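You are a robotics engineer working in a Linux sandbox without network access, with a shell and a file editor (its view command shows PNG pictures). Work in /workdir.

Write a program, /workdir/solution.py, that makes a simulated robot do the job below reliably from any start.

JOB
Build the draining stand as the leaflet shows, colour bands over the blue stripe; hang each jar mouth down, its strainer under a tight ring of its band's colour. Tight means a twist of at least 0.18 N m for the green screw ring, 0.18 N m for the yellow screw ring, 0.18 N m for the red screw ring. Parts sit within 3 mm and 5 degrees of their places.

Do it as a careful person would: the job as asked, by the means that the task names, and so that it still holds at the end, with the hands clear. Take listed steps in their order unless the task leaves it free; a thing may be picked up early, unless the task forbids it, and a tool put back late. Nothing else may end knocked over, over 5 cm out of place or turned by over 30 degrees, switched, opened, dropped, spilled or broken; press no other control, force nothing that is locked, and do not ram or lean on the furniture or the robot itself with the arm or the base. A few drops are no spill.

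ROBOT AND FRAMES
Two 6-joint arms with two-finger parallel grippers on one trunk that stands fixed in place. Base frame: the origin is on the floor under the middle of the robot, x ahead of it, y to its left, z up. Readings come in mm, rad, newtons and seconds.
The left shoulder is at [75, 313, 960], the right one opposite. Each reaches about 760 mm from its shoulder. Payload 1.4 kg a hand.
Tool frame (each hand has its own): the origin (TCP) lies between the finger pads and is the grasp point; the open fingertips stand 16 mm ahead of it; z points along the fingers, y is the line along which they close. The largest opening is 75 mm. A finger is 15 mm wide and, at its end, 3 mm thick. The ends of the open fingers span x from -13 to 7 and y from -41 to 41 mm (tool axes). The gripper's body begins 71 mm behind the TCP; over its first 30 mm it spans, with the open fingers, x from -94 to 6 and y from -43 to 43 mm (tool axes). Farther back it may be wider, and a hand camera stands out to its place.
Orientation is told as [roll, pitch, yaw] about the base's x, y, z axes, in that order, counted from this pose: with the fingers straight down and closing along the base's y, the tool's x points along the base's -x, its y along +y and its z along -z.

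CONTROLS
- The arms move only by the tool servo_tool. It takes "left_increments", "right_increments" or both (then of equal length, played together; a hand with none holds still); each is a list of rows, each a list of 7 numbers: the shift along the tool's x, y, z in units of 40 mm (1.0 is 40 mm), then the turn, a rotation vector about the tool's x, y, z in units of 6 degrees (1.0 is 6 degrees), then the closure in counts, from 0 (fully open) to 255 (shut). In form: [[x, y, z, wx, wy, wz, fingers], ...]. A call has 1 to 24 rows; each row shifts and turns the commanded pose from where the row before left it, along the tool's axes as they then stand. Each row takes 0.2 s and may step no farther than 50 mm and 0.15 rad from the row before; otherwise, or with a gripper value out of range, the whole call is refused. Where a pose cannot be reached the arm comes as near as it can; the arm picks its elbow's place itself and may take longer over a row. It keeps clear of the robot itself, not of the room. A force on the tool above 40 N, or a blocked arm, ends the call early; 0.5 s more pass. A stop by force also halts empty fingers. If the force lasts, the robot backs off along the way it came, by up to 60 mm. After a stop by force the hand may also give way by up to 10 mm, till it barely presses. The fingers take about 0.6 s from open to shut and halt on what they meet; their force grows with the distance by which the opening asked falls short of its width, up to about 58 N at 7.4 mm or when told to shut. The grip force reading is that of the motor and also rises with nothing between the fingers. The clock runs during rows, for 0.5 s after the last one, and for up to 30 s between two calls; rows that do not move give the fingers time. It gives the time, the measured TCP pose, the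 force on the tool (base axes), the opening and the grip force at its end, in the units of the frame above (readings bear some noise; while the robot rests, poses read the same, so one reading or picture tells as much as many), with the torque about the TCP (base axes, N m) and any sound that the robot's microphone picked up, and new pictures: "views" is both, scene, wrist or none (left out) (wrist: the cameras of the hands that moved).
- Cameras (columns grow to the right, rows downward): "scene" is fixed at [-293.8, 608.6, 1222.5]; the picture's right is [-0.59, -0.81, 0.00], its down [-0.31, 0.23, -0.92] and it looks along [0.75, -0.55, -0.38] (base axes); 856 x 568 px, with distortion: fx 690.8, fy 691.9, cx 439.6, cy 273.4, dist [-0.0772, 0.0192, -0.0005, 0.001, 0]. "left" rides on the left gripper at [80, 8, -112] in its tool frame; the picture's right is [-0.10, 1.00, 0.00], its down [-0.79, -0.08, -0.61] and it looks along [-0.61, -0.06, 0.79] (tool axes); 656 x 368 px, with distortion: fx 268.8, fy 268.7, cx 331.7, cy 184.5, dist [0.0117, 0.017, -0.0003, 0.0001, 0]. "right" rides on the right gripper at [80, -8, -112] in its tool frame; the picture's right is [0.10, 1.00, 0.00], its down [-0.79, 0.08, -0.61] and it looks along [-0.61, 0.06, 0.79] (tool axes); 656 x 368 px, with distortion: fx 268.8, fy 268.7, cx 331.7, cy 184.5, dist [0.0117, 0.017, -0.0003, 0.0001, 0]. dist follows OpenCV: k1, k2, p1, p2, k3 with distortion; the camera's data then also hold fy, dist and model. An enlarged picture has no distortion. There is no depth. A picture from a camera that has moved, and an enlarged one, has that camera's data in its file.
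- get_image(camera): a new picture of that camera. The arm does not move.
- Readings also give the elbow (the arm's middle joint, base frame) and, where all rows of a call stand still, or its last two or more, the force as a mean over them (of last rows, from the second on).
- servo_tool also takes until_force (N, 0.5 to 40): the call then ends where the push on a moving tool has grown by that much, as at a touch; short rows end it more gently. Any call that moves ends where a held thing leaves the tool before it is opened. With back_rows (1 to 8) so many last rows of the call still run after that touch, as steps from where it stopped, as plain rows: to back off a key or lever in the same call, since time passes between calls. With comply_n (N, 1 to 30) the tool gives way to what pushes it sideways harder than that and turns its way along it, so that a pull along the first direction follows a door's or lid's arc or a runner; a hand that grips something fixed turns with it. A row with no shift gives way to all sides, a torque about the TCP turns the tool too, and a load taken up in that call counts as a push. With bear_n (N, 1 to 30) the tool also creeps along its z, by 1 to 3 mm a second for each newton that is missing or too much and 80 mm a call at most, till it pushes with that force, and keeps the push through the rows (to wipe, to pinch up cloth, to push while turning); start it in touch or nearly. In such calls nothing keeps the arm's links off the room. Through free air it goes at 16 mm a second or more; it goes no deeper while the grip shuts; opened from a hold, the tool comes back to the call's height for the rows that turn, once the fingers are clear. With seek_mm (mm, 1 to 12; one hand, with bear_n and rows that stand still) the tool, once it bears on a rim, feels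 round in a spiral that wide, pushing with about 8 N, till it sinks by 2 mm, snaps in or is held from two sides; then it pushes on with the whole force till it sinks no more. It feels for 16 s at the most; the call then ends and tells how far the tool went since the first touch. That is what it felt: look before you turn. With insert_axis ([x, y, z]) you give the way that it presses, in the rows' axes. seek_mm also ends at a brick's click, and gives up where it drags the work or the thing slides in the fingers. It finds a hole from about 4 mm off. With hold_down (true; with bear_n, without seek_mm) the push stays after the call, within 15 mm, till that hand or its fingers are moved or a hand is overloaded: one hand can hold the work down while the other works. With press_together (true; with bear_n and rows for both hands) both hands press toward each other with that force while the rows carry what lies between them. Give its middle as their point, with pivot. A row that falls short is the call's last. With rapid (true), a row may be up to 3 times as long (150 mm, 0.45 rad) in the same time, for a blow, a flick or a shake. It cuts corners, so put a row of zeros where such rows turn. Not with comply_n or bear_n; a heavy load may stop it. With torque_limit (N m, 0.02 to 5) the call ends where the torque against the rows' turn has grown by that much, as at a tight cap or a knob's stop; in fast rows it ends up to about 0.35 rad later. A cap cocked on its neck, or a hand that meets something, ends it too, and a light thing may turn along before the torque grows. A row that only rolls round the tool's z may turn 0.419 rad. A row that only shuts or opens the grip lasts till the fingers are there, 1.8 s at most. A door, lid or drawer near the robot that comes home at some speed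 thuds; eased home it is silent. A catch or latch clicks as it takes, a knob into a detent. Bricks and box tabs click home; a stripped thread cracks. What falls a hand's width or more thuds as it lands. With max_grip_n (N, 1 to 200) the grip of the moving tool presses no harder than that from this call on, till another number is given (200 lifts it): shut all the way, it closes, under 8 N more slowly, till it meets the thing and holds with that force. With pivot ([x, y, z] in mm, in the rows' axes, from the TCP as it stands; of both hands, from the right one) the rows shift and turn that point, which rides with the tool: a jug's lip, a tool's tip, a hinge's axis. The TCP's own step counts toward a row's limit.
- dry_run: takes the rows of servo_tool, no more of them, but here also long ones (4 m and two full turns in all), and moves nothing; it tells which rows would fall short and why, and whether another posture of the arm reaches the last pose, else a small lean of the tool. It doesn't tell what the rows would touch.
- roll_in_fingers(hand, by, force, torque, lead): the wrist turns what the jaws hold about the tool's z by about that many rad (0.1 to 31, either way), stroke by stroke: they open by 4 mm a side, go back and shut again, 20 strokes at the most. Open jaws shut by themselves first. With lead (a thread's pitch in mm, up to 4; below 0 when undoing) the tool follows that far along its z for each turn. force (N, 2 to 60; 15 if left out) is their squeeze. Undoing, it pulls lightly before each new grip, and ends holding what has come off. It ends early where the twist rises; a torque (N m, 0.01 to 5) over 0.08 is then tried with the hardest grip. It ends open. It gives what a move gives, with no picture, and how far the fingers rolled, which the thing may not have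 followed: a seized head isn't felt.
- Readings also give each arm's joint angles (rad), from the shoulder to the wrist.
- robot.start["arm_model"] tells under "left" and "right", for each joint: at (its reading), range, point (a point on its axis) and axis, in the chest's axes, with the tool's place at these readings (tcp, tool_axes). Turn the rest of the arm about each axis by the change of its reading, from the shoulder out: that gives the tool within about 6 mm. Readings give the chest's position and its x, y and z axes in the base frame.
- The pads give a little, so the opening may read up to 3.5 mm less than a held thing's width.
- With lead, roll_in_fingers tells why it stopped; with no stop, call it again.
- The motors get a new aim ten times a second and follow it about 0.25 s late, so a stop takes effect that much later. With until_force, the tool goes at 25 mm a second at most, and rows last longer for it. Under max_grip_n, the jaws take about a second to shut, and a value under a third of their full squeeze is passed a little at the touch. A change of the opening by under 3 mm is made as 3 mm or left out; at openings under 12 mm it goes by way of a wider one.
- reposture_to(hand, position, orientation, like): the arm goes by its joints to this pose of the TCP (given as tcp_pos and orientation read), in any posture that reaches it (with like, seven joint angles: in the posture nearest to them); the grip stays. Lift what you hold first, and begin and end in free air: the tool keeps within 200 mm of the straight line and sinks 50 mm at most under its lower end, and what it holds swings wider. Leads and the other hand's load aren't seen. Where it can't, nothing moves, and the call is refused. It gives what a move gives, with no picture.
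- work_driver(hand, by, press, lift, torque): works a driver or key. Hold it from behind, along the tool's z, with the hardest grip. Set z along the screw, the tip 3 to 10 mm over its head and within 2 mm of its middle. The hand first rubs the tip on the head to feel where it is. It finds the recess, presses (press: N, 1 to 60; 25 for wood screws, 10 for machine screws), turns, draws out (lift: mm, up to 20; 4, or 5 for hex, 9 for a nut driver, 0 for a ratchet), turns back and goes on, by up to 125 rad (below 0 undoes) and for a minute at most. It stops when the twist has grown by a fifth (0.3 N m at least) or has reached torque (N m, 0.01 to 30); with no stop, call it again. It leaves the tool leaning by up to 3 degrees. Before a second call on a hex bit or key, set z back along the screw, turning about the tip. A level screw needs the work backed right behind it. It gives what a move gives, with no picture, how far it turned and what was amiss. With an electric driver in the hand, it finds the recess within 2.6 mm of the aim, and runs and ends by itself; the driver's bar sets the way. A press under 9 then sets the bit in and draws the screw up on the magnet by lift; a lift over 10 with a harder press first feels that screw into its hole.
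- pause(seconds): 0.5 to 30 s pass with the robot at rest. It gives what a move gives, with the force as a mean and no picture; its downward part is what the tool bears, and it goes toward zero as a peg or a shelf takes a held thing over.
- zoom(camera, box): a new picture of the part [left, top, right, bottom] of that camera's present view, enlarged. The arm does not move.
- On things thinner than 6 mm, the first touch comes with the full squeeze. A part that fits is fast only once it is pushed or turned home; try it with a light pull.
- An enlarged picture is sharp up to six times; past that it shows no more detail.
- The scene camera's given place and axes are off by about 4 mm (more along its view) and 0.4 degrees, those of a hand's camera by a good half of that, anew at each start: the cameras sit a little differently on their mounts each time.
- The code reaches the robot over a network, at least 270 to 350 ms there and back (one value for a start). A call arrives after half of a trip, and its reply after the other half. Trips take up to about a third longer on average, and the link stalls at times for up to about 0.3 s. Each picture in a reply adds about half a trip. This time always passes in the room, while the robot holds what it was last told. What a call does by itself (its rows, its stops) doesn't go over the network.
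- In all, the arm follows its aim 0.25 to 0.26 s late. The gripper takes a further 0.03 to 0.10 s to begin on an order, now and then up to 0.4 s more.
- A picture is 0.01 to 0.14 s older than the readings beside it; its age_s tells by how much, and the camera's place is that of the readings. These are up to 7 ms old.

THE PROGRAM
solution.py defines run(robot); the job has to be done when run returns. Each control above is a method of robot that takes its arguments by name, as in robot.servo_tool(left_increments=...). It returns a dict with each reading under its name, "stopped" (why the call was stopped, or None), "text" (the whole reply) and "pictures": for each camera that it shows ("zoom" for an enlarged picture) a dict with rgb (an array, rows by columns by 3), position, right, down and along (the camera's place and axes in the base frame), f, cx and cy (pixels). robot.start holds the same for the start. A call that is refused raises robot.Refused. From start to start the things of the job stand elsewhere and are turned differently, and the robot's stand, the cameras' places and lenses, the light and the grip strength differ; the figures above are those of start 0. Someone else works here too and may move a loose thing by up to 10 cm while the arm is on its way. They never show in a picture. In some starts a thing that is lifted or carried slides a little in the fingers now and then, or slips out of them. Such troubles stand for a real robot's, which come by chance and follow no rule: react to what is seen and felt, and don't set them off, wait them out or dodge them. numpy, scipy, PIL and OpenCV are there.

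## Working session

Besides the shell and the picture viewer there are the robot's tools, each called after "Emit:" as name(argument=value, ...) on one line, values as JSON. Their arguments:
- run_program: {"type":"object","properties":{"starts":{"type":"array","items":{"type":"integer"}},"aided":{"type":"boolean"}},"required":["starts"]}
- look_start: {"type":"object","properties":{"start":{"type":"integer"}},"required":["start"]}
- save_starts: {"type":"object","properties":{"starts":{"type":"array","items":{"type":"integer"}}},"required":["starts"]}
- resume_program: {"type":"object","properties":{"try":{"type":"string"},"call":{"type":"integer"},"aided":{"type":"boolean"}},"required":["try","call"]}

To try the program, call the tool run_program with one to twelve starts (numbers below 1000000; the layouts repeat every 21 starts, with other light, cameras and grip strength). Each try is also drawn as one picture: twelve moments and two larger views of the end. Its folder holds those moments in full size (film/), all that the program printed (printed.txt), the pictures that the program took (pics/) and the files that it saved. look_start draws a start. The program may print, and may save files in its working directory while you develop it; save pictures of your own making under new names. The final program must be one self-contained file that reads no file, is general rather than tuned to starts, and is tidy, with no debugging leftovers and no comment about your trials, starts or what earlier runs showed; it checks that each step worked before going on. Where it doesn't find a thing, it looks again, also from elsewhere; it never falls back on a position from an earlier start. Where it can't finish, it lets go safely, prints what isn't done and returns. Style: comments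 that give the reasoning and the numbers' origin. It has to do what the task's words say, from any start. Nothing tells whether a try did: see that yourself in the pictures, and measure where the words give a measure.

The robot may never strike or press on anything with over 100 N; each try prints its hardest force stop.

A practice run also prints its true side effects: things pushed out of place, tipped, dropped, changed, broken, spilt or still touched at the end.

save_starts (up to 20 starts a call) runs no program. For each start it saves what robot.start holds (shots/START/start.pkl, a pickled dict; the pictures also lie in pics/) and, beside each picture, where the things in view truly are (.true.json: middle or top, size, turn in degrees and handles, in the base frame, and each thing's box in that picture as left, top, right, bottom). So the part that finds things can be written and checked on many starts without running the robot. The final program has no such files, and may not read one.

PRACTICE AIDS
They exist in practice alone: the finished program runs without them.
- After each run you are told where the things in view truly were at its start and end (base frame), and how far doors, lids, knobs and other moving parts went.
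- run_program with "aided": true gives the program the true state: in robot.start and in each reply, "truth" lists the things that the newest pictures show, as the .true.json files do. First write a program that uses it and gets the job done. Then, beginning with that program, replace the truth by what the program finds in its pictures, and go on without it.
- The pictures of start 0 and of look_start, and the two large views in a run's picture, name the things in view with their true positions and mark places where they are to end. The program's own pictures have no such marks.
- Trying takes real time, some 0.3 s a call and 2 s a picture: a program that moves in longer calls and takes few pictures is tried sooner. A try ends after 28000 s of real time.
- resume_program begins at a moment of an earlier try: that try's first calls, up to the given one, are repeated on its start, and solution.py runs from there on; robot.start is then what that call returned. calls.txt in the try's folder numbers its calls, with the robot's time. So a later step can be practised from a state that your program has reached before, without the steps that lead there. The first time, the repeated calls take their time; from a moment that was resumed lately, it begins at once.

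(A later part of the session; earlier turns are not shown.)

Emit:
run_program(starts=[0,2,3,6,8,9,10,11,12,13,14,16], aided=true)

```text
start 0: the program ran to its end; ended at 1695 s after 1034 calls; force stops 0; side effects: none; picture: runs/022_start0/film.png
truly, at the start (base frame, mm): drip dish middle [540.0, 90.0, 746.0], turned -90.0 degrees; holed bar middle [513.0, 490.0, 765.0], turned -2.0 degrees; stand leg middle [599.0, 377.0, 785.0], turned -92.0 degrees; stand leg middle [597.0, 317.0, 785.0], turned -92.0 degrees; sprouting jar middle [425.0, 72.0, 786.0], turned -129.0 degrees; mesh strainer middle [556.0, -284.0, 751.0], turned -175.0 degrees; sprouting jar middle [646.0, -256.0, 796.0], turned 46.0 degrees; mesh strainer middle [780.0, -371.0, 741.0], turned 47.0 degrees; sprouting jar middle [644.0, -43.0, 762.0], turned 4.0 degrees; mesh strainer middle [430.0, -221.0, 751.0], turned -97.0 degrees; green screw ring middle [341.0, 226.0, 743.0], turned -156.0 degrees; yellow screw ring middle [409.0, 383.0, 753.0], turned -92.0 degrees; red screw ring middle [499.0, 380.0, 753.0], turned -92.0 degrees; draining stand parts board middle [510.0, 410.0, 748.0], turned -92.0 degrees; draining stand parts board middle [508.0, -247.0, 740.0], turned -88.0 degrees
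truly, at the end (base frame, mm): drip dish middle [540.0, 90.0, 746.0], turned -90.0 degrees; holed bar middle [540.0, 90.0, 811.0], turned -90.0 degrees; stand leg middle [540.0, -34.0, 780.0], turned -90.0 degrees; stand leg middle [540.0, 214.0, 780.0], turned -90.0 degrees; sprouting jar middle [540.0, 89.0, 848.0], turned -98.0 degrees; mesh strainer middle [540.0, 88.0, 801.0], turned -20.0 degrees; sprouting jar middle [362.0, -53.0, 786.0], turned 28.0 degrees; mesh strainer middle [783.0, -371.0, 741.0], turned 47.0 degrees; sprouting jar middle [539.0, 15.0, 848.0], turned -96.0 degrees; mesh strainer middle [540.0, 15.0, 801.0], turned 52.0 degrees; green screw ring middle [341.0, 226.0, 743.0], turned -156.0 degrees; yellow screw ring middle [540.0, 89.0, 800.0], turned 154.0 degrees; red screw ring middle [539.0, 15.0, 800.0], turned 86.0 degrees; draining stand parts board middle [510.0, 410.0, 748.0], turned -92.0 degrees
truly, parts that move: pizza box right back ear turns from 90 (shut) to 0 (open) degrees: 0 at the start, 0 to 0 on the way, 0 at the end; pizza box right lid wing turns from 90 (shut) to 0 (open) degrees: 0 at the start, 0 to 0 on the way, 0 at the end; pizza box right side turns from 90 (shut) to 0 (open) degrees: 0 at the start, 0 to 0 on the way, 0 at the end; pizza box right front ear turns from 90 (shut) to 0 (open) degrees: -0 at the start, -0 to -0 on the way, -0 at the end
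clear_site: there is no way to pass the jar on
clear_site: the jar can't be put down from that grip
hang_jar: the strainer has slid in the fingers
hang_jar: the strainer has slid in the fingers
hang_jar: row 1 steps farther than a row can; nothing moved
hang_jar: row 1 steps farther than a row can; nothing moved
hang_jar: row 1 steps farther than a row can; nothing moved
hang_jar: row 1 steps farther than a row can; nothing moved
hang_jar: row 1 steps farther than a row can; nothing moved
hang_jar: row 1 steps farther than a row can; nothing moved
hang_jar: row 1 steps farther than a row can; nothing moved
hang_jar: row 1 steps farther than a row can; nothing moved
hang_jar: row 1 steps farther than a row can; nothing moved
hang_jar: row 1 steps farther than a row can; nothing moved
hang_jar: row 1 steps farther than a row can; nothing moved
hang_jar: row 1 steps farther than a row can; nothing moved
hang_jar: the strainer is out of reach
hang_jar: the strainer is out of reach
END ['the green jar (the strainer is out of reach)'] 1021 calls

start 2: the program ran to its end; ended at 409 s after 212 calls; force stops 0; side effects: jr strainer1 is still touched; picture: runs/022_start2/film.png
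truly, at the start (base frame, mm): drip dish middle [440.0, 140.0, 746.0], turned -90.0 degrees; holed bar middle [410.0, 530.0, 765.0], turned 0.0 degrees; stand leg middle [500.0, 420.0, 785.0], turned -90.0 degrees; stand leg middle [500.0, 360.0, 785.0], turned -90.0 degrees; sprouting jar middle [311.0, 2.0, 786.0], turned -45.0 degrees; mesh strainer middle [609.0, -340.0, 741.0], turned -36.0 degrees; sprouting jar middle [349.0, -224.0, 796.0], turned -131.0 degrees; mesh strainer middle [336.0, -358.0, 741.0], turned 51.0 degrees; sprouting jar middle [349.0, -92.0, 796.0], turned -95.0 degrees; mesh strainer middle [570.0, -200.0, 747.0], turned 47.0 degrees; green screw ring middle [263.0, 268.0, 743.0], turned 54.0 degrees; yellow screw ring middle [310.0, 420.0, 753.0], turned -90.0 degrees; red screw ring middle [400.0, 420.0, 753.0], turned -90.0 degrees; napkin middle [581.0, -443.0, 757.0], its own corners [[689.0, -446.0, 741.0], [591.0, -408.0, 735.0], [471.0, -418.0, 736.0], [561.0, -502.0, 736.0]], 16% lying open; draining stand parts board middle [410.0, 450.0, 748.0], turned -90.0 degrees; draining stand parts board middle [410.0, -170.0, 740.0], turned -90.0 degrees
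truly, at the end (base frame, mm): drip dish middle [440.0, 140.0, 746.0], turned -90.0 degrees; holed bar middle [440.0, 140.0, 811.0], turned -90.0 degrees; stand leg middle [440.0, 16.0, 780.0], turned -90.0 degrees; stand leg middle [440.0, 264.0, 780.0], turned -90.0 degrees; sprouting jar middle [311.0, 2.0, 786.0], turned -45.0 degrees; mesh strainer middle [609.0, -340.0, 741.0], turned -36.0 degrees; sprouting jar middle [349.0, -224.0, 796.0], turned -131.0 degrees; mesh strainer middle [337.0, -358.0, 804.0], turned 51.0 degrees; sprouting jar middle [349.0, -92.0, 796.0], turned -95.0 degrees; mesh strainer middle [570.0, -200.0, 747.0], turned 47.0 degrees; green screw ring middle [263.0, 268.0, 743.0], turned 54.0 degrees; yellow screw ring middle [310.0, 420.0, 753.0], turned -90.0 degrees; red screw ring middle [400.0, 420.0, 753.0], turned -90.0 degrees; draining stand parts board middle [410.0, -170.0, 740.0], turned -90.0 degrees; napkin middle [581.0, -443.0, 757.0], its own corners [[689.0, -446.0, 741.0], [591.0, -408.0, 735.0], [471.0, -418.0, 736.0], [561.0, -502.0, 736.0]], 16% lying open; draining stand parts board middle [410.0, 450.0, 748.0], turned -90.0 degrees
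hang_jar: the strainer has slid in the fingers
st())
  File "/workdir/dev/src/90_handling.py", line 359, in <lambda>
    giver = min(takes, key=lambda arm: takes[arm].cost())
                                       ~~~~~~~~~~~~~~~^^
  File "/workdir/dev/src/80_planning.py", line 28, in cost
    return self.costs.min(initial=np.inf)
           ~~~~~~~~~~~~~~^^^^^^^^^^^^^^^^
    return umr_minimum(a, axis, None, out, keepdims, initial, where)
OverflowError: cannot convert float infinity to integer

start 3: the program ran to its end; ended at 1907 s after 1036 calls; force stops 0; side effects: none; picture: runs/022_start3/film.png
truly, at the start (base frame, mm): drip dish middle [497.0, 35.0, 746.0], turned -89.0 degrees; holed bar middle [458.0, 458.0, 765.0], turned 1.0 degrees; stand leg middle [550.0, 350.0, 785.0], turned -89.0 degrees; stand leg middle [551.0, 290.0, 785.0], turned -89.0 degrees; sprouting jar middle [670.0, -147.0, 781.0], turned -87.0 degrees; mesh strainer middle [313.0, -134.0, 751.0], turned -162.0 degrees; sprouting jar middle [414.0, -181.0, 796.0], turned -110.0 degrees; mesh strainer middle [557.0, -333.0, 751.0], turned 102.0 degrees; sprouting jar middle [544.0, -446.0, 786.0], turned -117.0 degrees; mesh strainer middle [620.0, -284.0, 747.0], turned -79.0 degrees; green screw ring middle [377.0, 8.0, 743.0], turned 178.0 degrees; yellow screw ring middle [360.0, 346.0, 753.0], turned -89.0 degrees; red screw ring middle [450.0, 348.0, 753.0], turned -89.0 degrees; draining stand parts board middle [459.0, -261.0, 740.0], turned -90.0 degrees; draining stand parts board middle [460.0, 378.0, 748.0], turned -89.0 degrees
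truly, at the end (base frame, mm): drip dish middle [497.0, 35.0, 746.0], turned -89.0 degrees; holed bar middle [498.0, 35.0, 811.0], turned -89.0 degrees; stand leg middle [500.0, -89.0, 780.0], turned -89.0 degrees; stand leg middle [495.0, 159.0, 780.0], turned -89.0 degrees; sprouting jar middle [670.0, -147.0, 781.0], turned -87.0 degrees; sprouting jar middle [500.0, -40.0, 848.0], turned -148.0 degrees; sprouting jar middle [498.0, 35.0, 848.0], turned 51.0 degrees; mesh strainer middle [620.0, -284.0, 747.0], turned -79.0 degrees; green screw ring middle [377.0, 8.0, 743.0], turned 178.0 degrees; yellow screw ring middle [498.0, 35.0, 800.0], turned 89.0 degrees; red screw ring middle [500.0, -40.0, 800.0], turned 12.0 degrees; draining stand parts board middle [459.0, -261.0, 740.0], turned -90.0 degrees; napkin middle [631.0, -544.0, 757.0], its own corners [[739.0, -546.0, 741.0], [641.0, -508.0, 735.0], [521.0, -518.0, 736.0], [610.0, -602.0, 736.0]], 16% lying open; draining stand parts board middle [460.0, 378.0, 748.0], turned -89.0 degrees
truly, parts that move: pizza box right back ear turns from 90 (shut) to 0 (open) degrees: 0 at the start, 0 to 0 on the way, 0 at the end; pizza box right lid wing turns from 90 (shut) to 0 (open) degrees: 0 at the start, 0 to 0 on the way, 0 at the end
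hang_jar: the right hand has met something
hang_jar: the right hand has met something
hang_jar: the right hand has met something
hang_jar: the right hand has met something
hang_jar: the right hand has met something
hang_jar: the right hand has met something
hang_jar: the right hand has met something
inspect: the right hand has met something
inspect: the right hand has met something
inspect: the left hand has met something
inspect: the left hand has met something
inspect: the left hand has met something
inspect: the left hand has met something
inspect: the left hand has met something
hang_jar: the left hand has met something
hang_jar: the left hand has met something
hang_jar: the left hand has met something
hang_jar: the left hand has met something
hang_jar: the left hand has met something
hang_jar: the left hand has met something
hang_jar: the left hand has met something
finish: the left hand has met something
finish: the left hand has met something
finish: the left hand has met something
finish: the left hand has met something
finish: the left hand has met something
finish: the left hand has met something
finish: the left hand has met something
END ['the green jar (the left hand has met something)', 'taking the hands clear'] 1035 calls

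start 6: the program ran to its end; ended at 2014 s after 1223 calls; force stops 0; side effects: jr strainer0 on the floor; jr jar1 on the floor; jr ring2 on the floor; picture: runs/022_start6/film.png
truly, at the start (base frame, mm): drip dish middle [525.0, 186.0, 746.0], turned -96.0 degrees; holed bar middle [511.0, 606.0, 765.0], turned 2.0 degrees; stand leg middle [605.0, 499.0, 785.0], turned -88.0 degrees; stand leg middle [607.0, 439.0, 785.0], turned -88.0 degrees; sprouting jar middle [534.0, -172.0, 796.0], turned 81.0 degrees; mesh strainer middle [654.0, 109.0, 741.0], turned -56.0 degrees; sprouting jar middle [364.0, -262.0, 796.0], turned 98.0 degrees; mesh strainer middle [655.0, -183.0, 748.0], turned -1.0 degrees; sprouting jar middle [550.0, -340.0, 762.0], turned -177.0 degrees; mesh strainer middle [505.0, -364.0, 741.0], turned 66.0 degrees; green screw ring middle [370.0, 226.0, 743.0], turned -117.0 degrees; yellow screw ring middle [415.0, 493.0, 753.0], turned -88.0 degrees; red screw ring middle [505.0, 496.0, 753.0], turned -88.0 degrees; draining stand parts board middle [492.0, -135.0, 740.0], turned -84.0 degrees
truly, at the end (base frame, mm): drip dish middle [525.0, 186.0, 746.0], turned -96.0 degrees; holed bar middle [525.0, 186.0, 811.0], turned -96.0 degrees; stand leg middle [513.0, 62.0, 780.0], turned -96.0 degrees; stand leg middle [537.0, 309.0, 780.0], turned -96.0 degrees; sprouting jar middle [526.0, 185.0, 848.0], turned 23.0 degrees; mesh strainer middle [534.0, 258.0, 801.0], turned -96.0 degrees; sprouting jar middle [533.0, 258.0, 848.0], turned -171.0 degrees; mesh strainer middle [527.0, 185.0, 801.0], turned -175.0 degrees; green screw ring middle [533.0, 258.0, 800.0], turned 40.0 degrees; yellow screw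 ring middle [526.0, 185.0, 800.0], turned 72.0 degrees; draining stand parts board middle [514.0, 526.0, 748.0], turned -88.0 degrees
hang_jar: the ring isn't where it was
hang_jar: stopped in row 13 (right hand): the held thing left the tool; the commanded pose is now the measured one
hang_jar: no red ring can be found
hang_jar: stopped in row 9 (right hand): the held thing left the tool; the commanded pose is now the measured one
hang_jar: no jar can be found
END ['the red jar (no jar can be found)'] 1222 calls

start 8: the program ran to its end; ended at 993 s after 628 calls; force stops 0; side effects: jr strainer2 is still touched; picture: runs/022_start8/film.png
truly, at the start (base frame, mm): drip dish middle [538.0, 42.0, 746.0], turned -94.0 degrees; holed bar middle [511.0, 448.0, 765.0], turned 1.0 degrees; stand leg middle [604.0, 340.0, 785.0], turned -89.0 degrees; stand leg middle [605.0, 280.0, 785.0], turned -89.0 degrees; sprouting jar middle [639.0, -201.0, 796.0], turned 98.0 degrees; mesh strainer middle [358.0, -262.0, 751.0], turned 42.0 degrees; sprouting jar middle [413.0, -53.0, 786.0], turned -115.0 degrees; mesh strainer middle [360.0, 85.0, 741.0], turned -155.0 degrees; sprouting jar middle [387.0, -153.0, 796.0], turned -128.0 degrees; mesh strainer middle [456.0, -226.0, 751.0], turned -91.0 degrees; green screw ring middle [419.0, 165.0, 743.0], turned 0.0 degrees; yellow screw ring middle [414.0, 335.0, 753.0], turned -89.0 degrees; red screw ring middle [504.0, 337.0, 753.0], turned -89.0 degrees; draining stand parts board middle [497.0, -269.0, 740.0], turned -95.0 degrees; draining stand parts board middle [513.0, 368.0, 748.0], turned -89.0 degrees
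truly, at the end (base frame, mm): drip dish middle [538.0, 42.0, 746.0], turned -93.0 degrees; holed bar middle [539.0, 43.0, 811.0], turned -93.0 degrees; stand leg middle [531.0, -81.0, 780.0], turned -93.0 degrees; sprouting jar middle [639.0, -201.0, 796.0], turned 98.0 degrees; mesh strainer middle [536.0, -32.0, 801.0], turned 5.0 degrees; sprouting jar middle [351.0, -57.0, 786.0], turned 160.0 degrees; mesh strainer middle [360.0, 85.0, 741.0], turned -155.0 degrees; sprouting jar middle [535.0, -32.0, 848.0], turned -139.0 degrees; mesh strainer middle [456.0, -226.0, 813.0], turned -91.0 degrees; green screw ring middle [419.0, 165.0, 743.0], turned 0.0 degrees; yellow screw ring middle [414.0, 335.0, 753.0], turned -89.0 degrees; red screw ring middle [535.0, -32.0, 800.0], turned 8.0 degrees; draining stand parts board middle [497.0, -269.0, 740.0], turned -95.0 degrees; napkin middle [681.0, -544.0, 757.0], its own corners [[789.0, -546.0, 741.0], [691.0, -508.0, 735.0], [571.0, -518.0, 736.0], [660.0, -602.0, 736.0]], 16% lying open; draining stand parts board middle [513.0, 368.0, 748.0], turned -89.0 degrees
hang_jar: the strainer doesn't go in
hang_jar: the strainer has slid in the fingers
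st())
  File "/workdir/dev/src/90_handling.py", line 359, in <lambda>
    giver = min(takes, key=lambda arm: takes[arm].cost())
                                       ~~~~~~~~~~~~~~~^^
  File "/workdir/dev/src/80_planning.py", line 28, in cost
    return self.costs.min(initial=np.inf)
           ~~~~~~~~~~~~~~^^^^^^^^^^^^^^^^
    return umr_minimum(a, axis, None, out, keepdims, initial, where)
OverflowError: cannot convert float infinity to integer

start 9: the program ran to its end; ended at 1529 s after 976 calls; force stops 0; side effects: none; picture: runs/022_start9/film.png
truly, at the start (base frame, mm): drip dish middle [490.0, 140.0, 746.0], turned -90.0 degrees; holed bar middle [456.0, 564.0, 765.0], turned 6.0 degrees; stand leg middle [557.0, 464.0, 785.0], turned -84.0 degrees; stand leg middle [563.0, 404.0, 785.0], turned -84.0 degrees; sprouting jar middle [535.0, -85.0, 796.0], turned -44.0 degrees; mesh strainer middle [621.0, -82.0, 751.0], turned 19.0 degrees; sprouting jar middle [373.0, -33.0, 796.0], turned -175.0 degrees; mesh strainer middle [321.0, 152.0, 741.0], turned -40.0 degrees; sprouting jar middle [409.0, -348.0, 762.0], turned 0.0 degrees; mesh strainer middle [314.0, 72.0, 741.0], turned 89.0 degrees; green screw ring middle [604.0, 184.0, 743.0], turned 40.0 degrees; yellow screw ring middle [368.0, 445.0, 753.0], turned -84.0 degrees; red screw ring middle [457.0, 454.0, 753.0], turned -84.0 degrees; draining stand parts board middle [493.0, -155.0, 740.0], turned -91.0 degrees; napkin middle [631.0, -444.0, 757.0], its own corners [[739.0, -446.0, 741.0], [641.0, -408.0, 735.0], [521.0, -418.0, 736.0], [610.0, -502.0, 736.0]], 16% lying open; draining stand parts board middle [464.0, 485.0, 748.0], turned -84.0 degrees
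truly, at the end (base frame, mm): drip dish middle [490.0, 140.0, 746.0], turned -90.0 degrees; holed bar middle [491.0, 139.0, 811.0], turned -90.0 degrees; stand leg middle [490.0, 16.0, 780.0], turned -90.0 degrees; stand leg middle [490.0, 264.0, 780.0], turned -90.0 degrees; sprouting jar middle [490.0, 213.0, 848.0], turned 95.0 degrees; mesh strainer middle [490.0, 213.0, 801.0], turned 128.0 degrees; sprouting jar middle [492.0, 65.0, 848.0], turned 3.0 degrees; mesh strainer middle [492.0, 65.0, 801.0], turned -63.0 degrees; sprouting jar middle [492.0, 139.0, 848.0], turned -89.0 degrees; mesh strainer middle [493.0, 139.0, 801.0], turned 127.0 degrees; green screw ring middle [490.0, 213.0, 800.0], turned 177.0 degrees; yellow screw ring middle [492.0, 139.0, 800.0], turned 21.0 degrees; red screw ring middle [492.0, 65.0, 800.0], turned 160.0 degrees; draining stand parts board middle [464.0, 485.0, 748.0], turned -84.0 degrees
hang_jar: the strainer has slid in the fingers
hang_jar: the strainer has slid in the fingers
END [] 975 calls

start 10: the program ran to its end; ended at 1348 s after 731 calls; force stops 0; side effects: jr ring1 is still touched; picture: runs/022_start10/film.png
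truly, at the start (base frame, mm): drip dish middle [472.0, 40.0, 746.0], turned -96.0 degrees; holed bar middle [456.0, 425.0, 765.0], turned -1.0 degrees; stand leg middle [544.0, 313.0, 785.0], turned -91.0 degrees; stand leg middle [542.0, 253.0, 785.0], turned -91.0 degrees; sprouting jar middle [309.0, -14.0, 786.0], turned 170.0 degrees; mesh strainer middle [331.0, 70.0, 741.0], turned 148.0 degrees; sprouting jar middle [603.0, -108.0, 786.0], turned -147.0 degrees; mesh strainer middle [403.0, -204.0, 751.0], turned 105.0 degrees; sprouting jar middle [446.0, -384.0, 796.0], turned -76.0 degrees; mesh strainer middle [738.0, -368.0, 741.0], turned -96.0 degrees; green screw ring middle [507.0, 503.0, 743.0], turned -174.0 degrees; yellow screw ring middle [354.0, 317.0, 753.0], turned -91.0 degrees; red screw ring middle [444.0, 315.0, 753.0], turned -91.0 degrees; draining stand parts board middle [446.0, -269.0, 740.0], turned -93.0 degrees; draining stand parts board middle [454.0, 345.0, 748.0], turned -91.0 degrees
truly, at the end (base frame, mm): drip dish middle [472.0, 40.0, 746.0], turned -96.0 degrees; holed bar middle [472.0, 40.0, 811.0], turned -96.0 degrees; stand leg middle [460.0, -84.0, 780.0], turned -96.0 degrees; stand leg middle [484.0, 164.0, 780.0], turned -95.0 degrees; sprouting jar middle [316.0, -8.0, 786.0], turned 168.0 degrees; mesh strainer middle [317.0, -7.0, 832.0], turned -13.0 degrees; sprouting jar middle [603.0, -108.0, 786.0], turned -147.0 degrees; sprouting jar middle [465.0, -35.0, 848.0], turned -154.0 degrees; mesh strainer middle [738.0, -368.0, 741.0], turned -96.0 degrees; green screw ring middle [507.0, 503.0, 743.0], turned -174.0 degrees; yellow screw ring middle [289.0, 44.0, 902.0], turned -165.0 degrees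; red screw ring middle [465.0, -35.0, 800.0], turned 127.0 degrees; draining stand parts board middle [454.0, 345.0, 748.0], turned -91.0 degrees; draining stand parts board middle [446.0, -269.0, 740.0], turned -93.0 degrees
hang_jar: the right hand has met something
hang_jar: the right hand has met something
hang_jar: the right hand has met something
hang_jar: the right hand has met something
hang_jar: the right hand has met something
hang_jar: the right hand has met something
hang_jar: the right hand has met something
hang_jar: the right hand has met something
hang_jar: the right hand has met something
hang_jar: the right hand has met something
hang_jar: the right hand has met something
hang_jar: the right hand has met something
hang_jar: the right hand has met something
hang_jar: the right hand has met something
inspect: the right hand has met something
inspect: the right hand has met something
inspect: the right hand has met something
inspect: the right hand has met something
inspect: the right hand has met something
inspect: the right hand has met something
inspect: the right hand has met something
hang_jar: the right hand has met something
hang_jar: the right hand has met something
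hang_jar: the right hand has met something
hang_jar: the right hand has met something
hang_jar: the right hand has met something
hang_jar: the right hand has met something
hang_jar: the right hand has met something
hang_jar: the right hand has met something
hang_jar: the right hand has met something
hang_jar: the right hand has met something
hang_jar: the right hand has met something
hang_jar: the right hand has met something
hang_jar: the right hand has met something
hang_jar: the right hand has met something
finish: the right hand has met something
finish: the right hand has met something
finish: the right hand has met something
finish: the right hand has met something
finish: the right hand has met something
finish: the right hand has met something
finish: the right hand has met something
END ['the yellow jar (the right hand has met something)', 'the green jar (the right hand has met something)', 'taking the hands clear'] 730 calls

start 11: the program ran to its end; ended at 1538 s after 1006 calls; force stops 0; side effects: none; picture: runs/022_start11/film.png
truly, at the start (base frame, mm): drip dish middle [483.0, 49.0, 746.0], turned -83.0 degrees; holed bar middle [455.0, 466.0, 765.0], turned -2.0 degrees; stand leg middle [540.0, 352.0, 785.0], turned -92.0 degrees; stand leg middle [538.0, 292.0, 785.0], turned -92.0 degrees; sprouting jar middle [611.0, -70.0, 786.0], turned 12.0 degrees; mesh strainer middle [406.0, -442.0, 748.0], turned 134.0 degrees; sprouting jar middle [527.0, -316.0, 796.0], turned -34.0 degrees; mesh strainer middle [465.0, -216.0, 751.0], turned 162.0 degrees; sprouting jar middle [323.0, -186.0, 796.0], turned 17.0 degrees; mesh strainer middle [320.0, -256.0, 751.0], turned -80.0 degrees; green screw ring middle [363.0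, 282.0, 753.0], turned -114.0 degrees; yellow screw ring middle [350.0, 360.0, 753.0], turned -92.0 degrees; red screw ring middle [440.0, 356.0, 753.0], turned -92.0 degrees; draining stand parts board middle [460.0, -294.0, 740.0], turned -86.0 degrees; draining stand parts board middle [452.0, 386.0, 748.0], turned -92.0 degrees
truly, at the end (base frame, mm): drip dish middle [483.0, 49.0, 746.0], turned -83.0 degrees; holed bar middle [484.0, 49.0, 811.0], turned -83.0 degrees; stand leg middle [500.0, -74.0, 780.0], turned -83.0 degrees; stand leg middle [468.0, 172.0, 780.0], turned -83.0 degrees; sprouting jar middle [474.0, 122.0, 848.0], turned 145.0 degrees; mesh strainer middle [474.0, 122.0, 801.0], turned 0.0 degrees; sprouting jar middle [485.0, 49.0, 848.0], turned -106.0 degrees; mesh strainer middle [494.0, -26.0, 801.0], turned -112.0 degrees; sprouting jar middle [494.0, -25.0, 848.0], turned 55.0 degrees; mesh strainer middle [486.0, 49.0, 801.0], turned 36.0 degrees; green screw ring middle [474.0, 122.0, 800.0], turned 180.0 degrees; yellow screw ring middle [485.0, 49.0, 800.0], turned 102.0 degrees; red screw ring middle [494.0, -25.0, 800.0], turned -111.0 degrees; draining stand parts board middle [452.0, 386.0, 748.0], turned -92.0 degrees; draining stand parts board middle [460.0, -294.0, 740.0], turned -86.0 degrees
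END [] 1005 calls

start 12: the program ran to its end; ended at 1821 s after 1005 calls; force stops 0; side effects: jr strainer2 is still touched; picture: runs/022_start12/film.png
truly, at the start (base frame, mm): drip dish middle [454.0, 142.0, 746.0], turned -82.0 degrees; holed bar middle [464.0, 542.0, 765.0], turned 2.0 degrees; stand leg middle [558.0, 436.0, 785.0], turned -88.0 degrees; stand leg middle [561.0, 376.0, 785.0], turned -88.0 degrees; sprouting jar middle [640.0, -217.0, 786.0], turned 10.0 degrees; mesh strainer middle [548.0, -169.0, 751.0], turned 87.0 degrees; sprouting jar middle [413.0, -382.0, 762.0], turned -9.0 degrees; mesh strainer middle [657.0, -361.0, 741.0], turned -99.0 degrees; sprouting jar middle [546.0, -75.0, 796.0], turned 52.0 degrees; mesh strainer middle [302.0, -143.0, 749.0], turned 155.0 degrees; green screw ring middle [330.0, 332.0, 751.0], turned 28.0 degrees; yellow screw ring middle [368.0, 428.0, 753.0], turned -88.0 degrees; red screw ring middle [458.0, 432.0, 753.0], turned -88.0 degrees; draining stand parts board middle [467.0, 462.0, 748.0], turned -88.0 degrees; draining stand parts board middle [457.0, -170.0, 740.0], turned -91.0 degrees; napkin middle [631.0, -443.0, 757.0], its own corners [[739.0, -446.0, 741.0], [641.0, -408.0, 735.0], [521.0, -418.0, 736.0], [611.0, -502.0, 736.0]], 16% lying open
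truly, at the end (base frame, mm): drip dish middle [454.0, 142.0, 746.0], turned -82.0 degrees; holed bar middle [455.0, 141.0, 811.0], turned -83.0 degrees; stand leg middle [471.0, 19.0, 780.0], turned -82.0 degrees; stand leg middle [439.0, 265.0, 780.0], turned -82.0 degrees; sprouting jar middle [295.0, 42.0, 786.0], turned 111.0 degrees; mesh strainer middle [464.0, 68.0, 801.0], turned -81.0 degrees; sprouting jar middle [413.0, -382.0, 762.0], turned -9.0 degrees; mesh strainer middle [657.0, -361.0, 741.0], turned -99.0 degrees; sprouting jar middle [464.0, 68.0, 848.0], turned 139.0 degrees; mesh strainer middle [260.0, 582.0, 872.0], turned -30.0 degrees; green screw ring middle [330.0, 332.0, 751.0], turned 28.0 degrees; yellow screw ring middle [368.0, 428.0, 753.0], turned -88.0 degrees; red screw ring middle [464.0, 68.0, 800.0], turned 165.0 degrees; draining stand parts board middle [467.0, 462.0, 748.0], turned -88.0 degrees
hang_jar: the strainer doesn't go in
hang_jar: the left hand has met something
hang_jar: the left hand has met something
hang_jar: the left hand has met something
hang_jar: the left hand has met something
hang_jar: the left hand has met something
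hang_jar: the left hand has met something
hang_jar: the left hand has met something
hang_jar: the left hand has met something
hang_jar: the left hand has met something
hang_jar: the left hand has met something
hang_jar: the left hand has met something
hang_jar: the jar has moved
hang_jar: the left hand has met something
inspect: the left hand has met something
inspect: the left hand has met something
inspect: the left hand has met something
inspect: the left hand has met something
inspect: the left hand has met something
inspect: the left hand has met something
hang_jar: the left hand has met something
hang_jar: the left hand has met something
hang_jar: the left hand has met something
hang_jar: the left hand has met something
hang_jar: the left hand has met something
hang_jar: the left hand has met something
hang_jar: the left hand has met something
hang_jar: the left hand has met something
hang_jar: the left hand has met something
hang_jar: the left hand has met something
hang_jar: the left hand has met something
hang_jar: the left hand has met something
hang_jar: the left hand has met something
hang_jar: the left hand has met something
finish: the left hand has met something
finish: the left hand has met something
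finish: the left hand has met something
finish: the left hand has met something
finish: the left hand has met something
finish: the left hand has met something
finish: the left hand has met something
END ['the yellow jar (the left hand has met something)', 'the green jar (the left hand has met something)', 'taking the hands clear'] 1004 calls

start 13: the program ran to its end; ended at 1754 s after 1032 calls; force stops 0; side effects: none; picture: runs/022_start13/film.png
truly, at the start (base frame, mm): drip dish middle [492.0, 85.0, 746.0], turned -91.0 degrees; holed bar middle [450.0, 485.0, 765.0], turned 7.0 degrees; stand leg middle [553.0, 387.0, 785.0], turned -83.0 degrees; stand leg middle [560.0, 328.0, 785.0], turned -83.0 degrees; sprouting jar middle [666.0, -142.0, 763.0], turned 92.0 degrees; mesh strainer middle [387.0, 144.0, 741.0], turned 55.0 degrees; sprouting jar middle [407.0, -239.0, 796.0], turned 132.0 degrees; mesh strainer middle [339.0, -34.0, 741.0], turned 66.0 degrees; sprouting jar middle [597.0, 1.0, 786.0], turned -5.0 degrees; mesh strainer middle [423.0, -386.0, 749.0], turned -72.0 degrees; green screw ring middle [418.0, 275.0, 753.0], turned 98.0 degrees; yellow screw ring middle [364.0, 364.0, 753.0], turned -83.0 degrees; red screw ring middle [453.0, 375.0, 753.0], turned -83.0 degrees; draining stand parts board middle [459.0, 406.0, 748.0], turned -83.0 degrees; draining stand parts board middle [461.0, -240.0, 740.0], turned -84.0 degrees
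truly, at the end (base frame, mm): drip dish middle [492.0, 85.0, 746.0], turned -91.0 degrees; holed bar middle [492.0, 84.0, 811.0], turned -91.0 degrees; stand leg middle [490.0, -39.0, 780.0], turned -91.0 degrees; stand leg middle [494.0, 209.0, 780.0], turned -91.0 degrees; sprouting jar middle [492.0, 83.0, 848.0], turned -51.0 degrees; mesh strainer middle [495.0, 157.0, 801.0], turned -64.0 degrees; sprouting jar middle [491.0, 9.0, 848.0], turned -27.0 degrees; mesh strainer middle [491.0, 9.0, 801.0], turned 82.0 degrees; sprouting jar middle [495.0, 158.0, 848.0], turned 104.0 degrees; mesh strainer middle [493.0, 83.0, 801.0], turned -39.0 degrees; green screw ring middle [495.0, 158.0, 800.0], turned 21.0 degrees; yellow screw ring middle [492.0, 83.0, 800.0], turned 123.0 degrees; red screw ring middle [491.0, 9.0, 800.0], turned -8.0 degrees; draining stand parts board middle [459.0, 406.0, 748.0], turned -83.0 degrees; draining stand parts board middle [461.0, -240.0, 740.0], turned -84.0 degrees
truly, parts that move: pizza box right lid wing turns from 90 (shut) to 0 (open) degrees: 0 at the start, 0 to 0 on the way, 0 at the end
hang_jar: the strainer isn't where it was
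hang_jar: the strainer isn't where it was
END [] 1031 calls

start 14: the program ran to its end; ended at 1700 s after 1031 calls; force stops 0; side effects: none; picture: runs/022_start14/film.png
truly, at the start (base frame, mm): drip dish middle [540.0, 40.0, 746.0], turned -90.0 degrees; holed bar middle [525.0, 433.0, 765.0], turned -5.0 degrees; stand leg middle [606.0, 316.0, 785.0], turned -95.0 degrees; stand leg middle [601.0, 256.0, 785.0], turned -95.0 degrees; sprouting jar middle [656.0, -223.0, 796.0], turned 176.0 degrees; mesh strainer middle [650.0, -86.0, 741.0], turned 123.0 degrees; sprouting jar middle [441.0, -450.0, 790.0], turned -51.0 degrees; mesh strainer middle [367.0, -198.0, 751.0], turned -109.0 degrees; sprouting jar middle [744.0, -335.0, 762.0], turned 93.0 degrees; mesh strainer middle [434.0, -348.0, 751.0], turned -175.0 degrees; green screw ring middle [438.0, -72.0, 743.0], turned 50.0 degrees; yellow screw ring middle [416.0, 331.0, 753.0], turned -95.0 degrees; red screw ring middle [506.0, 324.0, 753.0], turned -95.0 degrees; draining stand parts board middle [512.0, -275.0, 740.0], turned -86.0 degrees; draining stand parts board middle [518.0, 353.0, 748.0], turned -95.0 degrees
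truly, at the end (base frame, mm): drip dish middle [540.0, 40.0, 746.0], turned -90.0 degrees; holed bar middle [541.0, 40.0, 811.0], turned -90.0 degrees; stand leg middle [540.0, -84.0, 780.0], turned -90.0 degrees; stand leg middle [540.0, 164.0, 780.0], turned -90.0 degrees; sprouting jar middle [541.0, 39.0, 848.0], turned -100.0 degrees; mesh strainer middle [650.0, -86.0, 741.0], turned 123.0 degrees; sprouting jar middle [541.0, -35.0, 848.0], turned 69.0 degrees; mesh strainer middle [542.0, -35.0, 801.0], turned -32.0 degrees; sprouting jar middle [210.0, -17.0, 73.0], turned 0.0 degrees; mesh strainer middle [542.0, 39.0, 801.0], turned -47.0 degrees; green screw ring middle [438.0, -72.0, 743.0], turned 50.0 degrees; yellow screw ring middle [541.0, 39.0, 800.0], turned 75.0 degrees; red screw ring middle [541.0, -35.0, 800.0], turned -6.0 degrees; draining stand parts board middle [518.0, 353.0, 748.0], turned -95.0 degrees
build_stand: the way leads out of the arm's reach
hang_jar: the jar isn't where it was
hang_jar: the jar isn't where it was
hang_jar: the jar isn't where it was
hang_jar: stopped in row 19 (right hand): the held thing left the tool; the commanded pose is now the measured one
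hang_jar: no jar can be found
inspect: the right arm finds no free path
inspect: the right arm finds no free path
inspect: the right arm finds no free path
inspect: the right arm finds no free path
inspect: the right arm finds no free path
inspect: the right arm finds no free path
inspect: the right arm finds no free path
hang_jar: the right arm finds no free path
hang_jar: the right arm finds no free path
hang_jar: the right arm finds no free path
hang_jar: the right arm finds no free path
hang_jar: the right arm finds no free path
hang_jar: the right arm finds no free path
hang_jar: the right arm finds no free path
END ['the green jar (the right arm finds no free path)'] 1030 calls

start 16: the program ran to its end; ended at 1918 s after 1166 calls; force stops 0; side effects: none; picture: runs/022_start16/film.png
truly, at the start (base frame, mm): drip dish middle [443.0, 38.0, 746.0], turned -101.0 degrees; holed bar middle [427.0, 449.0, 765.0], turned -12.0 degrees; stand leg middle [493.0, 323.0, 785.0], turned -102.0 degrees; stand leg middle [481.0, 264.0, 785.0], turned -102.0 degrees; sprouting jar middle [248.0, -53.0, 786.0], turned 55.0 degrees; mesh strainer middle [526.0, -354.0, 751.0], turned -55.0 degrees; sprouting jar middle [495.0, -270.0, 796.0], turned -90.0 degrees; mesh strainer middle [268.0, -130.0, 749.0], turned -24.0 degrees; sprouting jar middle [391.0, -451.0, 786.0], turned 30.0 degrees; mesh strainer middle [569.0, -154.0, 748.0], turned 132.0 degrees; red screw ring middle [395.0, 343.0, 753.0], turned -102.0 degrees; draining stand parts board middle [411.0, 370.0, 748.0], turned -102.0 degrees; draining stand parts board middle [410.0, -270.0, 740.0], turned -90.0 degrees; draining stand leaflet middle [719.0, 8.0, 868.0],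 turned -87.0 degrees
truly, at the end (base frame, mm): drip dish middle [444.0, 39.0, 746.0], turned -101.0 degrees; holed bar middle [445.0, 38.0, 811.0], turned -101.0 degrees; stand leg middle [421.0, -83.0, 780.0], turned -101.0 degrees; stand leg middle [467.0, 161.0, 780.0], turned -101.0 degrees; sprouting jar middle [445.0, 38.0, 848.0], turned -18.0 degrees; mesh strainer middle [314.0, -298.0, 772.0], turned -2.0 degrees; sprouting jar middle [459.0, 111.0, 848.0], turned 22.0 degrees; mesh strainer middle [445.0, 38.0, 801.0], turned 38.0 degrees; sprouting jar middle [315.0, -251.0, 772.0], turned 178.0 degrees; mesh strainer middle [459.0, 111.0, 800.0], turned -33.0 degrees; green screw ring middle [459.0, 111.0, 799.0], turned 177.0 degrees; yellow screw ring middle [445.0, 38.0, 800.0], turned -32.0 degrees; red screw ring middle [313.0, -299.0, 772.0], turned 178.0 degrees; draining stand parts board middle [411.0, 370.0, 748.0], turned -102.0 degrees; draining stand parts board middle [410.0, -270.0, 740.0], turned -90.0 degrees
hang_jar: the strainer isn't where it was
hang_jar: the right hand has met something
hang_jar: the right hand has met something
hang_jar: the right hand has met something
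hang_jar: the right hand has met something
hang_jar: the right hand has met something
hang_jar: the right hand has met something
hang_jar: the right hand has met something
hang_jar: the right hand has met something
hang_jar: the right hand has met something
hang_jar: the right hand has met something
hang_jar: the right hand has met something
hang_jar: the right hand has met something
hang_jar: the right hand has met something
inspect: the right hand has met something
inspect: the right hand has met something
inspect: the right hand has met something
inspect: the right hand has met something
inspect: the right hand has met something
inspect: the right hand has met something
inspect: the right hand has met something
hang_jar: the right hand has met something
hang_jar: the capped jar has slid in the fingers
hang_jar: the capped jar has slid in the fingers
END [] 1165 calls
```

```bash
cd /workdir/runs; for s in 3 10 12 16; do echo "== $s"; n=$(grep -n -m1 "has met" 022_start$s/trace.txt | cut -d: -f1); sed -n "$((n-7)),$((n+1))p" 022_start$s/trace.txt | cut -c1-250; done
```

```text
== 3
825 1443s servo_tool r rows 8 sum [  8.5 -51.1   7.3  10.4   8.4  27.6] grip 0 -> p [614.7, -170.1, 864.9] w 74.9 f [-1.2, 0.0, -0.5] t [0.02, 0.0, 0.0] 
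828 1450s servo_tool r rows 19 sum [ 21.   84.7 -39.6  18.7  -9.7 110.5] grip 0 -> p [582.1, -100.0, 895.1] w 74.9 f [1.6, -0.2, -0.1] t [0.03, 0.0, 0.03] 
# [830 1452s] seek jar 0.30 [ 663. -142.  773.] [(0.36, array([ 680., -147.,  776.]))]
831 1457s servo_tool l rows 14 sum [-111.9  145.3 -137.    -6.4  -16.    71.2] grip 0 -> p [550.3, 324.0, 878.2] w 74.9 f [-0.7, -0.4, -0.3] t [0.02, -0.02, 0.0] 
834 1465s servo_tool r rows 20 sum [ -14.8  466.8 -146.3  -73.1  -17.2  -72.3] grip 0 -> p [445.1, 251.6, 1097.4] w 74.9 f [-3.1, -4.1, -3.0] t [0.03, -0.04, -0.02] 
835 1466s servo_tool r rows 20 sum [ 212.9  -11.   111.   -11.9   27.2 -122.5] grip 0 -> p [417.6, 272.0, 1104.7] w 74.9 f [-2.2, -3.6, -2.8] t [0.04, 0.02, -0.01] 
   !! []
# [835 1466s] XX hunt Mishap('the right hand has met something')
Traceback (most recent call last):
== 10
554 942s servo_tool l rows 1 sum [0. 0. 0. 0. 0. 0.] grip 255 -> p [354.1, 316.8, 763.4] w 44.7 f [1.17, 0.12, 0.41] t [0.0, 0.06, 0.01] 
555 945s servo_tool l rows 9 sum [  0.7   0.1 -65.2   0.    0.    0. ] grip 255 -> p [351.2, 316.1, 824.9] w 44.7 f [0.2, -0.6, -0.7] t [0.01, -0.01, -0.04] 
# [557 946s] recognise ring held merit 0.70 [ 0.5  0.2  0.1  0.  -0.2  0. ]
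558 951s servo_tool l rows 14 sum [-332.2   95.7  -90.2   -0.7   -1.4   74.2] grip 255 -> p [315.7, -6.5, 918.4] w 44.7 f [-0.5, 1.0, -2.5] t [-0.05, -0.03, 0.03] 
559 953s servo_tool r rows 1 sum [0. 0. 0. 0. 0. 0.] grip 0 -> p [159.9, -446.1, 970.3] w 74.6 f [-0.18, 0.33, -0.27] t [-0.01, -0.01, 0.0] 
560 955s servo_tool r rows 16 sum [ 79.2 361.3   7.8 -49.4 -27.8 -68.8] grip 0 -> p [249.0, -316.4, 947.7] w 74.6 f [0.1, -0.4, 1.2] t [-0.03, 0.01, 0.04] 
   !! []
# [560 955s] XX put Mishap('the right hand has met something')
Traceback (most recent call last):
== 12
778 1243s servo_tool r rows 1 sum [ 1.7 -0.5 -1.  -0.1  0.  -0.4] grip 0 -> p [331.4, -129.4, 937.4] w 74.6 f [2.3, -0.3, -0.7] t [-0.01, 0.02, 0.0] 
779 1245s servo_tool l rows 9 sum [ 30.5  -4.6 -57.6   0.    0.    0. ] grip 255 -> p [274.5, 44.7, 928.0] w 36.4 f [0.4, 0.4, -1.0] t [-0.01, 0.0, 0.03] 
# [779 1245s] >> stow left
# [779 1245s] >> put strainer 
780 1250s servo_tool r rows 16 sum [ -19.6 -289.9 -221.8   38.1  -72.3    1.4] grip 0 -> p [163.7, -446.0, 973.0] w 74.6 f [1.3, -0.7, 0.4] t [0.03, 0.0, 0.0] 
781 1255s servo_tool l rows 24 sum [ 178.7   82.7  144.8   30.4  -12.  -167.7] grip 255 -> p [338.3, 325.8, 870.9] w 36.4 f [3.0, -1.1, 0.6] t [0.01, 0.0, -0.04] 
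782 1261s servo_tool l rows 23 sum [-254.5   26.2  -15.9   27.8    6.3 -146.4] grip 255 -> p [257.5, 587.2, 860.3] w 36.4 f [0.8, -0.2, 1.8] t [-0.02, 0.02, -0.01] 
# [782 1261s] XX put Mishap('the left hand has met something')
Traceback (most recent call last):
== 16
# [494 828s] >> cap_jar yellow
# [494 828s] >> put strainer 
# [494 828s] >> pick left strainer strainer
# [494 828s] pick left strainer 38 0.5128132325371213 5.530939631002172
495 835s servo_tool l rows 1 sum [0. 0. 0. 0. 0. 0.] grip 71 -> p [292.3, 2.8, 909.7] w 54.0 f [0.63, -0.22, 0.15] t [0.02, 0.0, 0.0] 
496 836s servo_tool r rows 15 sum [ -16.8 -337.1  -82.1   25.     9.1   82.3] grip 0 -> p [211.2, -160.2, 875.8] w 74.5 f [-0.8, 0.4, 0.4] t [-0.01, 0.0, 0.05] 
   !! []
# [496 836s] XX pick Mishap('the right hand has met something')
Traceback (most recent call last):
```

```bash
cd /workdir/runs; cat > ../dev/lagv.py <<'E'
import sys,numpy as np
np.set_printoptions(precision=1,suppress=True,linewidth=200)
L=np.loadtxt(f'/workdir/runs/{sys.argv[1]}/lag.txt'); a,b=int(sys.argv[2]),int(sys.argv[3])
for r in L[(L[:,0]>=a)&(L[:,0]<=b)]: print(int(r[0]),'lr'[int(r[1])],'aim',np.degrees(r[2:8]),'read',np.degrees(r[8:14]),'f',r[14:17])
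E
python ../dev/lagv.py 022_start3 828 842; python ../dev/lagv.py 022_start10 558 565; python ../dev/lagv.py 022_start12 779 788;  python ../dev/lagv.py 022_start16 492 502; cat ../dev/src/20_kinematics.py; sed -n 835p 022_start3/calls.txt | cut -c1-400
```

```text
828 r aim [22.8 48.4 57.6 52.6 20.9 93.2] read [22.8 47.8 59.2 51.6 20.7 93.1] f [ 1.6 -0.2 -0.1]
831 l aim [12.8 54.4 52.  63.1 28.3 -4.1] read [12.4 55.3 50.6 64.1 28.3 -4.5] f [-0.7 -0.4 -0.3]
835 r aim [  48.7   65.7   40.3   30.2   12.  -103.2] read [57.9 48.4 36.7 22.   4.7 19.7] f [-2.2 -3.6 -2.8]
837 l aim [12.5 55.2 50.6 64.1 28.3 -4.4] read [12.5 55.2 50.5 64.1 28.3 -4.4] f [ 0.6 -0.3 -0.2]
840 r aim [57.9 48.5 36.4 22.2  4.7 19.7] read [ 44.1   9.4  87.3  10.8  18.7 117.3] f [0.3 0.  0.8]
842 r aim [-20.5  31.3  90.3  63.9  21.8 102.3] read [ 43.7   9.   90.7   9.   16.9 117.4] f [0.  0.4 1. ]
558 l aim [-56.5  27.6  84.1  67.6   0.5  95.3] read [-56.3  26.9  85.2  66.9   0.5  95. ] f [-0.5  1.  -2.5]
559 r aim [-55. -25. 125.  65.   0.   0.] read [-55.9 -25.6 125.8  64.9  -0.4  -0.5] f [-0.2  0.3 -0.3]
560 r aim [ 60.5 -49.5 154.   31.6  14.7  26.1] read [ -1.9 -37.1 138.8  49.8   6.7  12.1] f [ 0.1 -0.4  1.2]
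562 l aim [-56.4  26.9  85.2  67.    0.5  95.1] read [-56.3  26.9  85.5  66.6   0.5  95.1] f [ 1.3 -0.8 -0.6]
564 r aim [ -1.9 -37.1 138.8  49.8   6.7  12.1] read [-45.1 -21.4 118.6  62.8  21.6   8.6] f [ 0.7 -0.1 -0.5]
565 r aim [-55. -25. 125.  65.   0.   0.] read [-83.4 -16.   97.7  80.9  21.8  12.3] f [ 0.2  0.8 -1.4]
779 l aim [-69.4  23.2  96.5  68.6 -25.7  78.1] read [-69.1  24.5  96.1  72.5 -25.   78.1] f [ 0.4  0.4 -1. ]
780 r aim [-55. -25. 125.  65.   0.   0.] read [-55.1 -24.8 124.7  65.4  -0.5  -0.1] f [ 1.3 -0.7  0.4]
782 l aim [  70.3   19.8  129.8   22.3   23.9 -100.9] read [ 72.   13.9 125.4  30.4  20.6 -98.8] f [ 0.8 -0.2  1.8]
784 l aim [ 71.9  13.8 125.4  30.3  20.6 -98.9] read [ 73.3   9.8 120.7  37.4  18.  -97.4] f [ 1.5  1.9 -0.8]
785 r aim [-55.2 -24.9 124.8  65.4  -0.6  -0.2] read [-55.2 -24.9 124.8  65.4  -0.7  -0.2] f [ 0.3  0.3 -0.6]
787 l aim [-69.9  23.9  97.6  58.3 -26.2  80.3] read [-69.3  24.5  97.2  62.4 -25.2  80.2] f [ 0.4 -1.4 -0.6]
492 l aim [-43.7  21.5  96.8  48.   23.4  14.1] read [-43.4  21.1  96.9  48.5  23.4  14.8] f [ 1.7 -1.5  0.4]
495 l aim [-43.7  21.5  96.8  48.   23.4  14.1] read [-43.5  21.1  96.9  48.3  23.2  14.5] f [ 0.6 -0.2  0.1]
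496 r aim [-55. -25. 125.  65.   0.   0.] read [ 45.5 -21.4 146.2  34.2   7.3  15. ] f [-0.8  0.4  0.4]
498 l aim [-43.5  21.1  96.9  48.2  23.2  14.5] read [-43.3  21.1  97.   48.3  23.3  14.6] f [ 0.8 -1.4  0.3]
500 r aim [ 45.2 -21.5 146.2  34.3   7.1  14.9] read [ 56.4 -15.9 145.8  28.9   8.7  14.7] f [ 0.3 -0.6  0. ]
501 r aim [ 45.  -26.6 134.   51.6   7.   14.7] read [ 56.9 -22.2 134.8  46.6   8.8  15.1] f [-1.3 -1.1 -2.1]
502 r aim [-55. -25. 125.  65.   0.   0.] read [-38.5 -27.2 128.4  62.2   1.4   5.1] f [0.2 0.8 0.3]

# ----------------------------------------------------------------------------------------------------------------
# The arm in closed form. The lengths and ranges are those of robot.start["arm_model"]; the six angles are counted
# so that both arms share one formula (all zero: upper arm, forearm and tool point straight up).
# ----------------------------------------------------------------------------------------------------------------

HANDS = ("left", "right")
FOOT = {"left": np.array([60.0, 300.0, 960.0]), "right": np.array([60.0, -300.0, 960.0])}
SHOULDER, UPPER_ARM, FOREARM, WRIST, TOOL = (20, 0, 0), 264.0, (-60, 0, 245), 74.0, (44, 0, 166.3)
# The ranges, less a margin. The elbow stays 20 degrees short of stretched, where it would lose its hold on the reach.
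LOWEST = np.array([-120, -85, 34, -85, -82, -115]) * DEG
HIGHEST = np.array([120, 115, 170, 85, 82, 115]) * DEG


def links(angles):
    """The frames of upper arm, forearm, wrist and tool, from the arm's foot."""
    a = np.moveaxis(angles, -1, 0)
    upper = turn(2, a[0]) @ pose(SHOULDER) @ turn(1, a[1])
    fore = upper @ pose(UPPER_ARM * UP) @ turn(1, a[2])
    wrist = fore @ pose(FOREARM) @ turn(1, a[3])
    return upper, fore, wrist, wrist @ pose(WRIST * UP) @ turn(0, a[4]) @ turn(2, a[5]) @ pose(TOOL)


def solve_angles(T):
    """The elbow-up angles that put the tool at T (from the foot); not-a-number where it is out of reach."""
    centre = T[..., :3, 3] - T[..., :3, :3] @ np.array(TOOL)
    heading = np.arctan2(centre[..., 1], centre[..., 0])
    M = turn(2, -heading) @ T
    pitch = np.arctan2(M[..., 0, 2], M[..., 2, 2]) % (2 * np.pi)
    out = norm(centre[..., :2]) - SHOULDER[0] - WRIST * np.sin(pitch)
    up = centre[..., 2] - WRIST * np.cos(pitch)
    fore = norm(FOREARM)
    cosine = (out ** 2 + up ** 2 - UPPER_ARM ** 2 - fore ** 2) / (2 * UPPER_ARM * fore)
    bend = np.arccos(np.where(np.abs(cosine) < 1, cosine, np.nan))
    lift = np.arctan2(out, up) - np.arctan2(fore * np.sin(bend), UPPER_ARM + fore * cosine)
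    elbow = bend + np.arctan2(-FOREARM[0], FOREARM[2])
    return np.stack([heading, lift, elbow, pitch - lift - elbow, -np.arcsin(np.clip(M[..., 1, 2], -1, 1)),
                     np.arctan2(M[..., 1, 0], M[..., 1, 1])], -1)


def leeway(angles):
    """How far the angles keep from the ends of their ranges (rad); below zero where they can't be taken."""
    return np.nan_to_num(np.minimum(angles - LOWEST, HIGHEST - angles).min(-1), nan=-9.0)


def levers(angles):
    """The lever (m) that the hand's weight has about each joint."""
    upper, fore, wrist, tool = links(angles)
    hand = carry(tool, np.array([[-40.0, 0, -120]]))[..., 0, :]
    joints = [(upper, 1), (fore, 1), (wrist, 1), (wrist @ pose(WRIST * UP), 0)]
    arms = [cross(F[..., :3, k], hand - F[..., :3, 3])[..., 2] / -1000 for F, k in joints]
    return np.stack([0 * arms[0], *arms, 0 * arms[0]], -1)


def read_pose(reply, hand):
    return pose(reply[hand + "_tcp_pos"], Rotation.from_euler("xyz", reply[hand + "_orientation"]).as_matrix() @ DOWN)


def read_angles(reply, hand):
    return solve_angles(shifted(read_pose(reply, hand), -FOOT[hand]))

835 1465.7 s servo_tool
```

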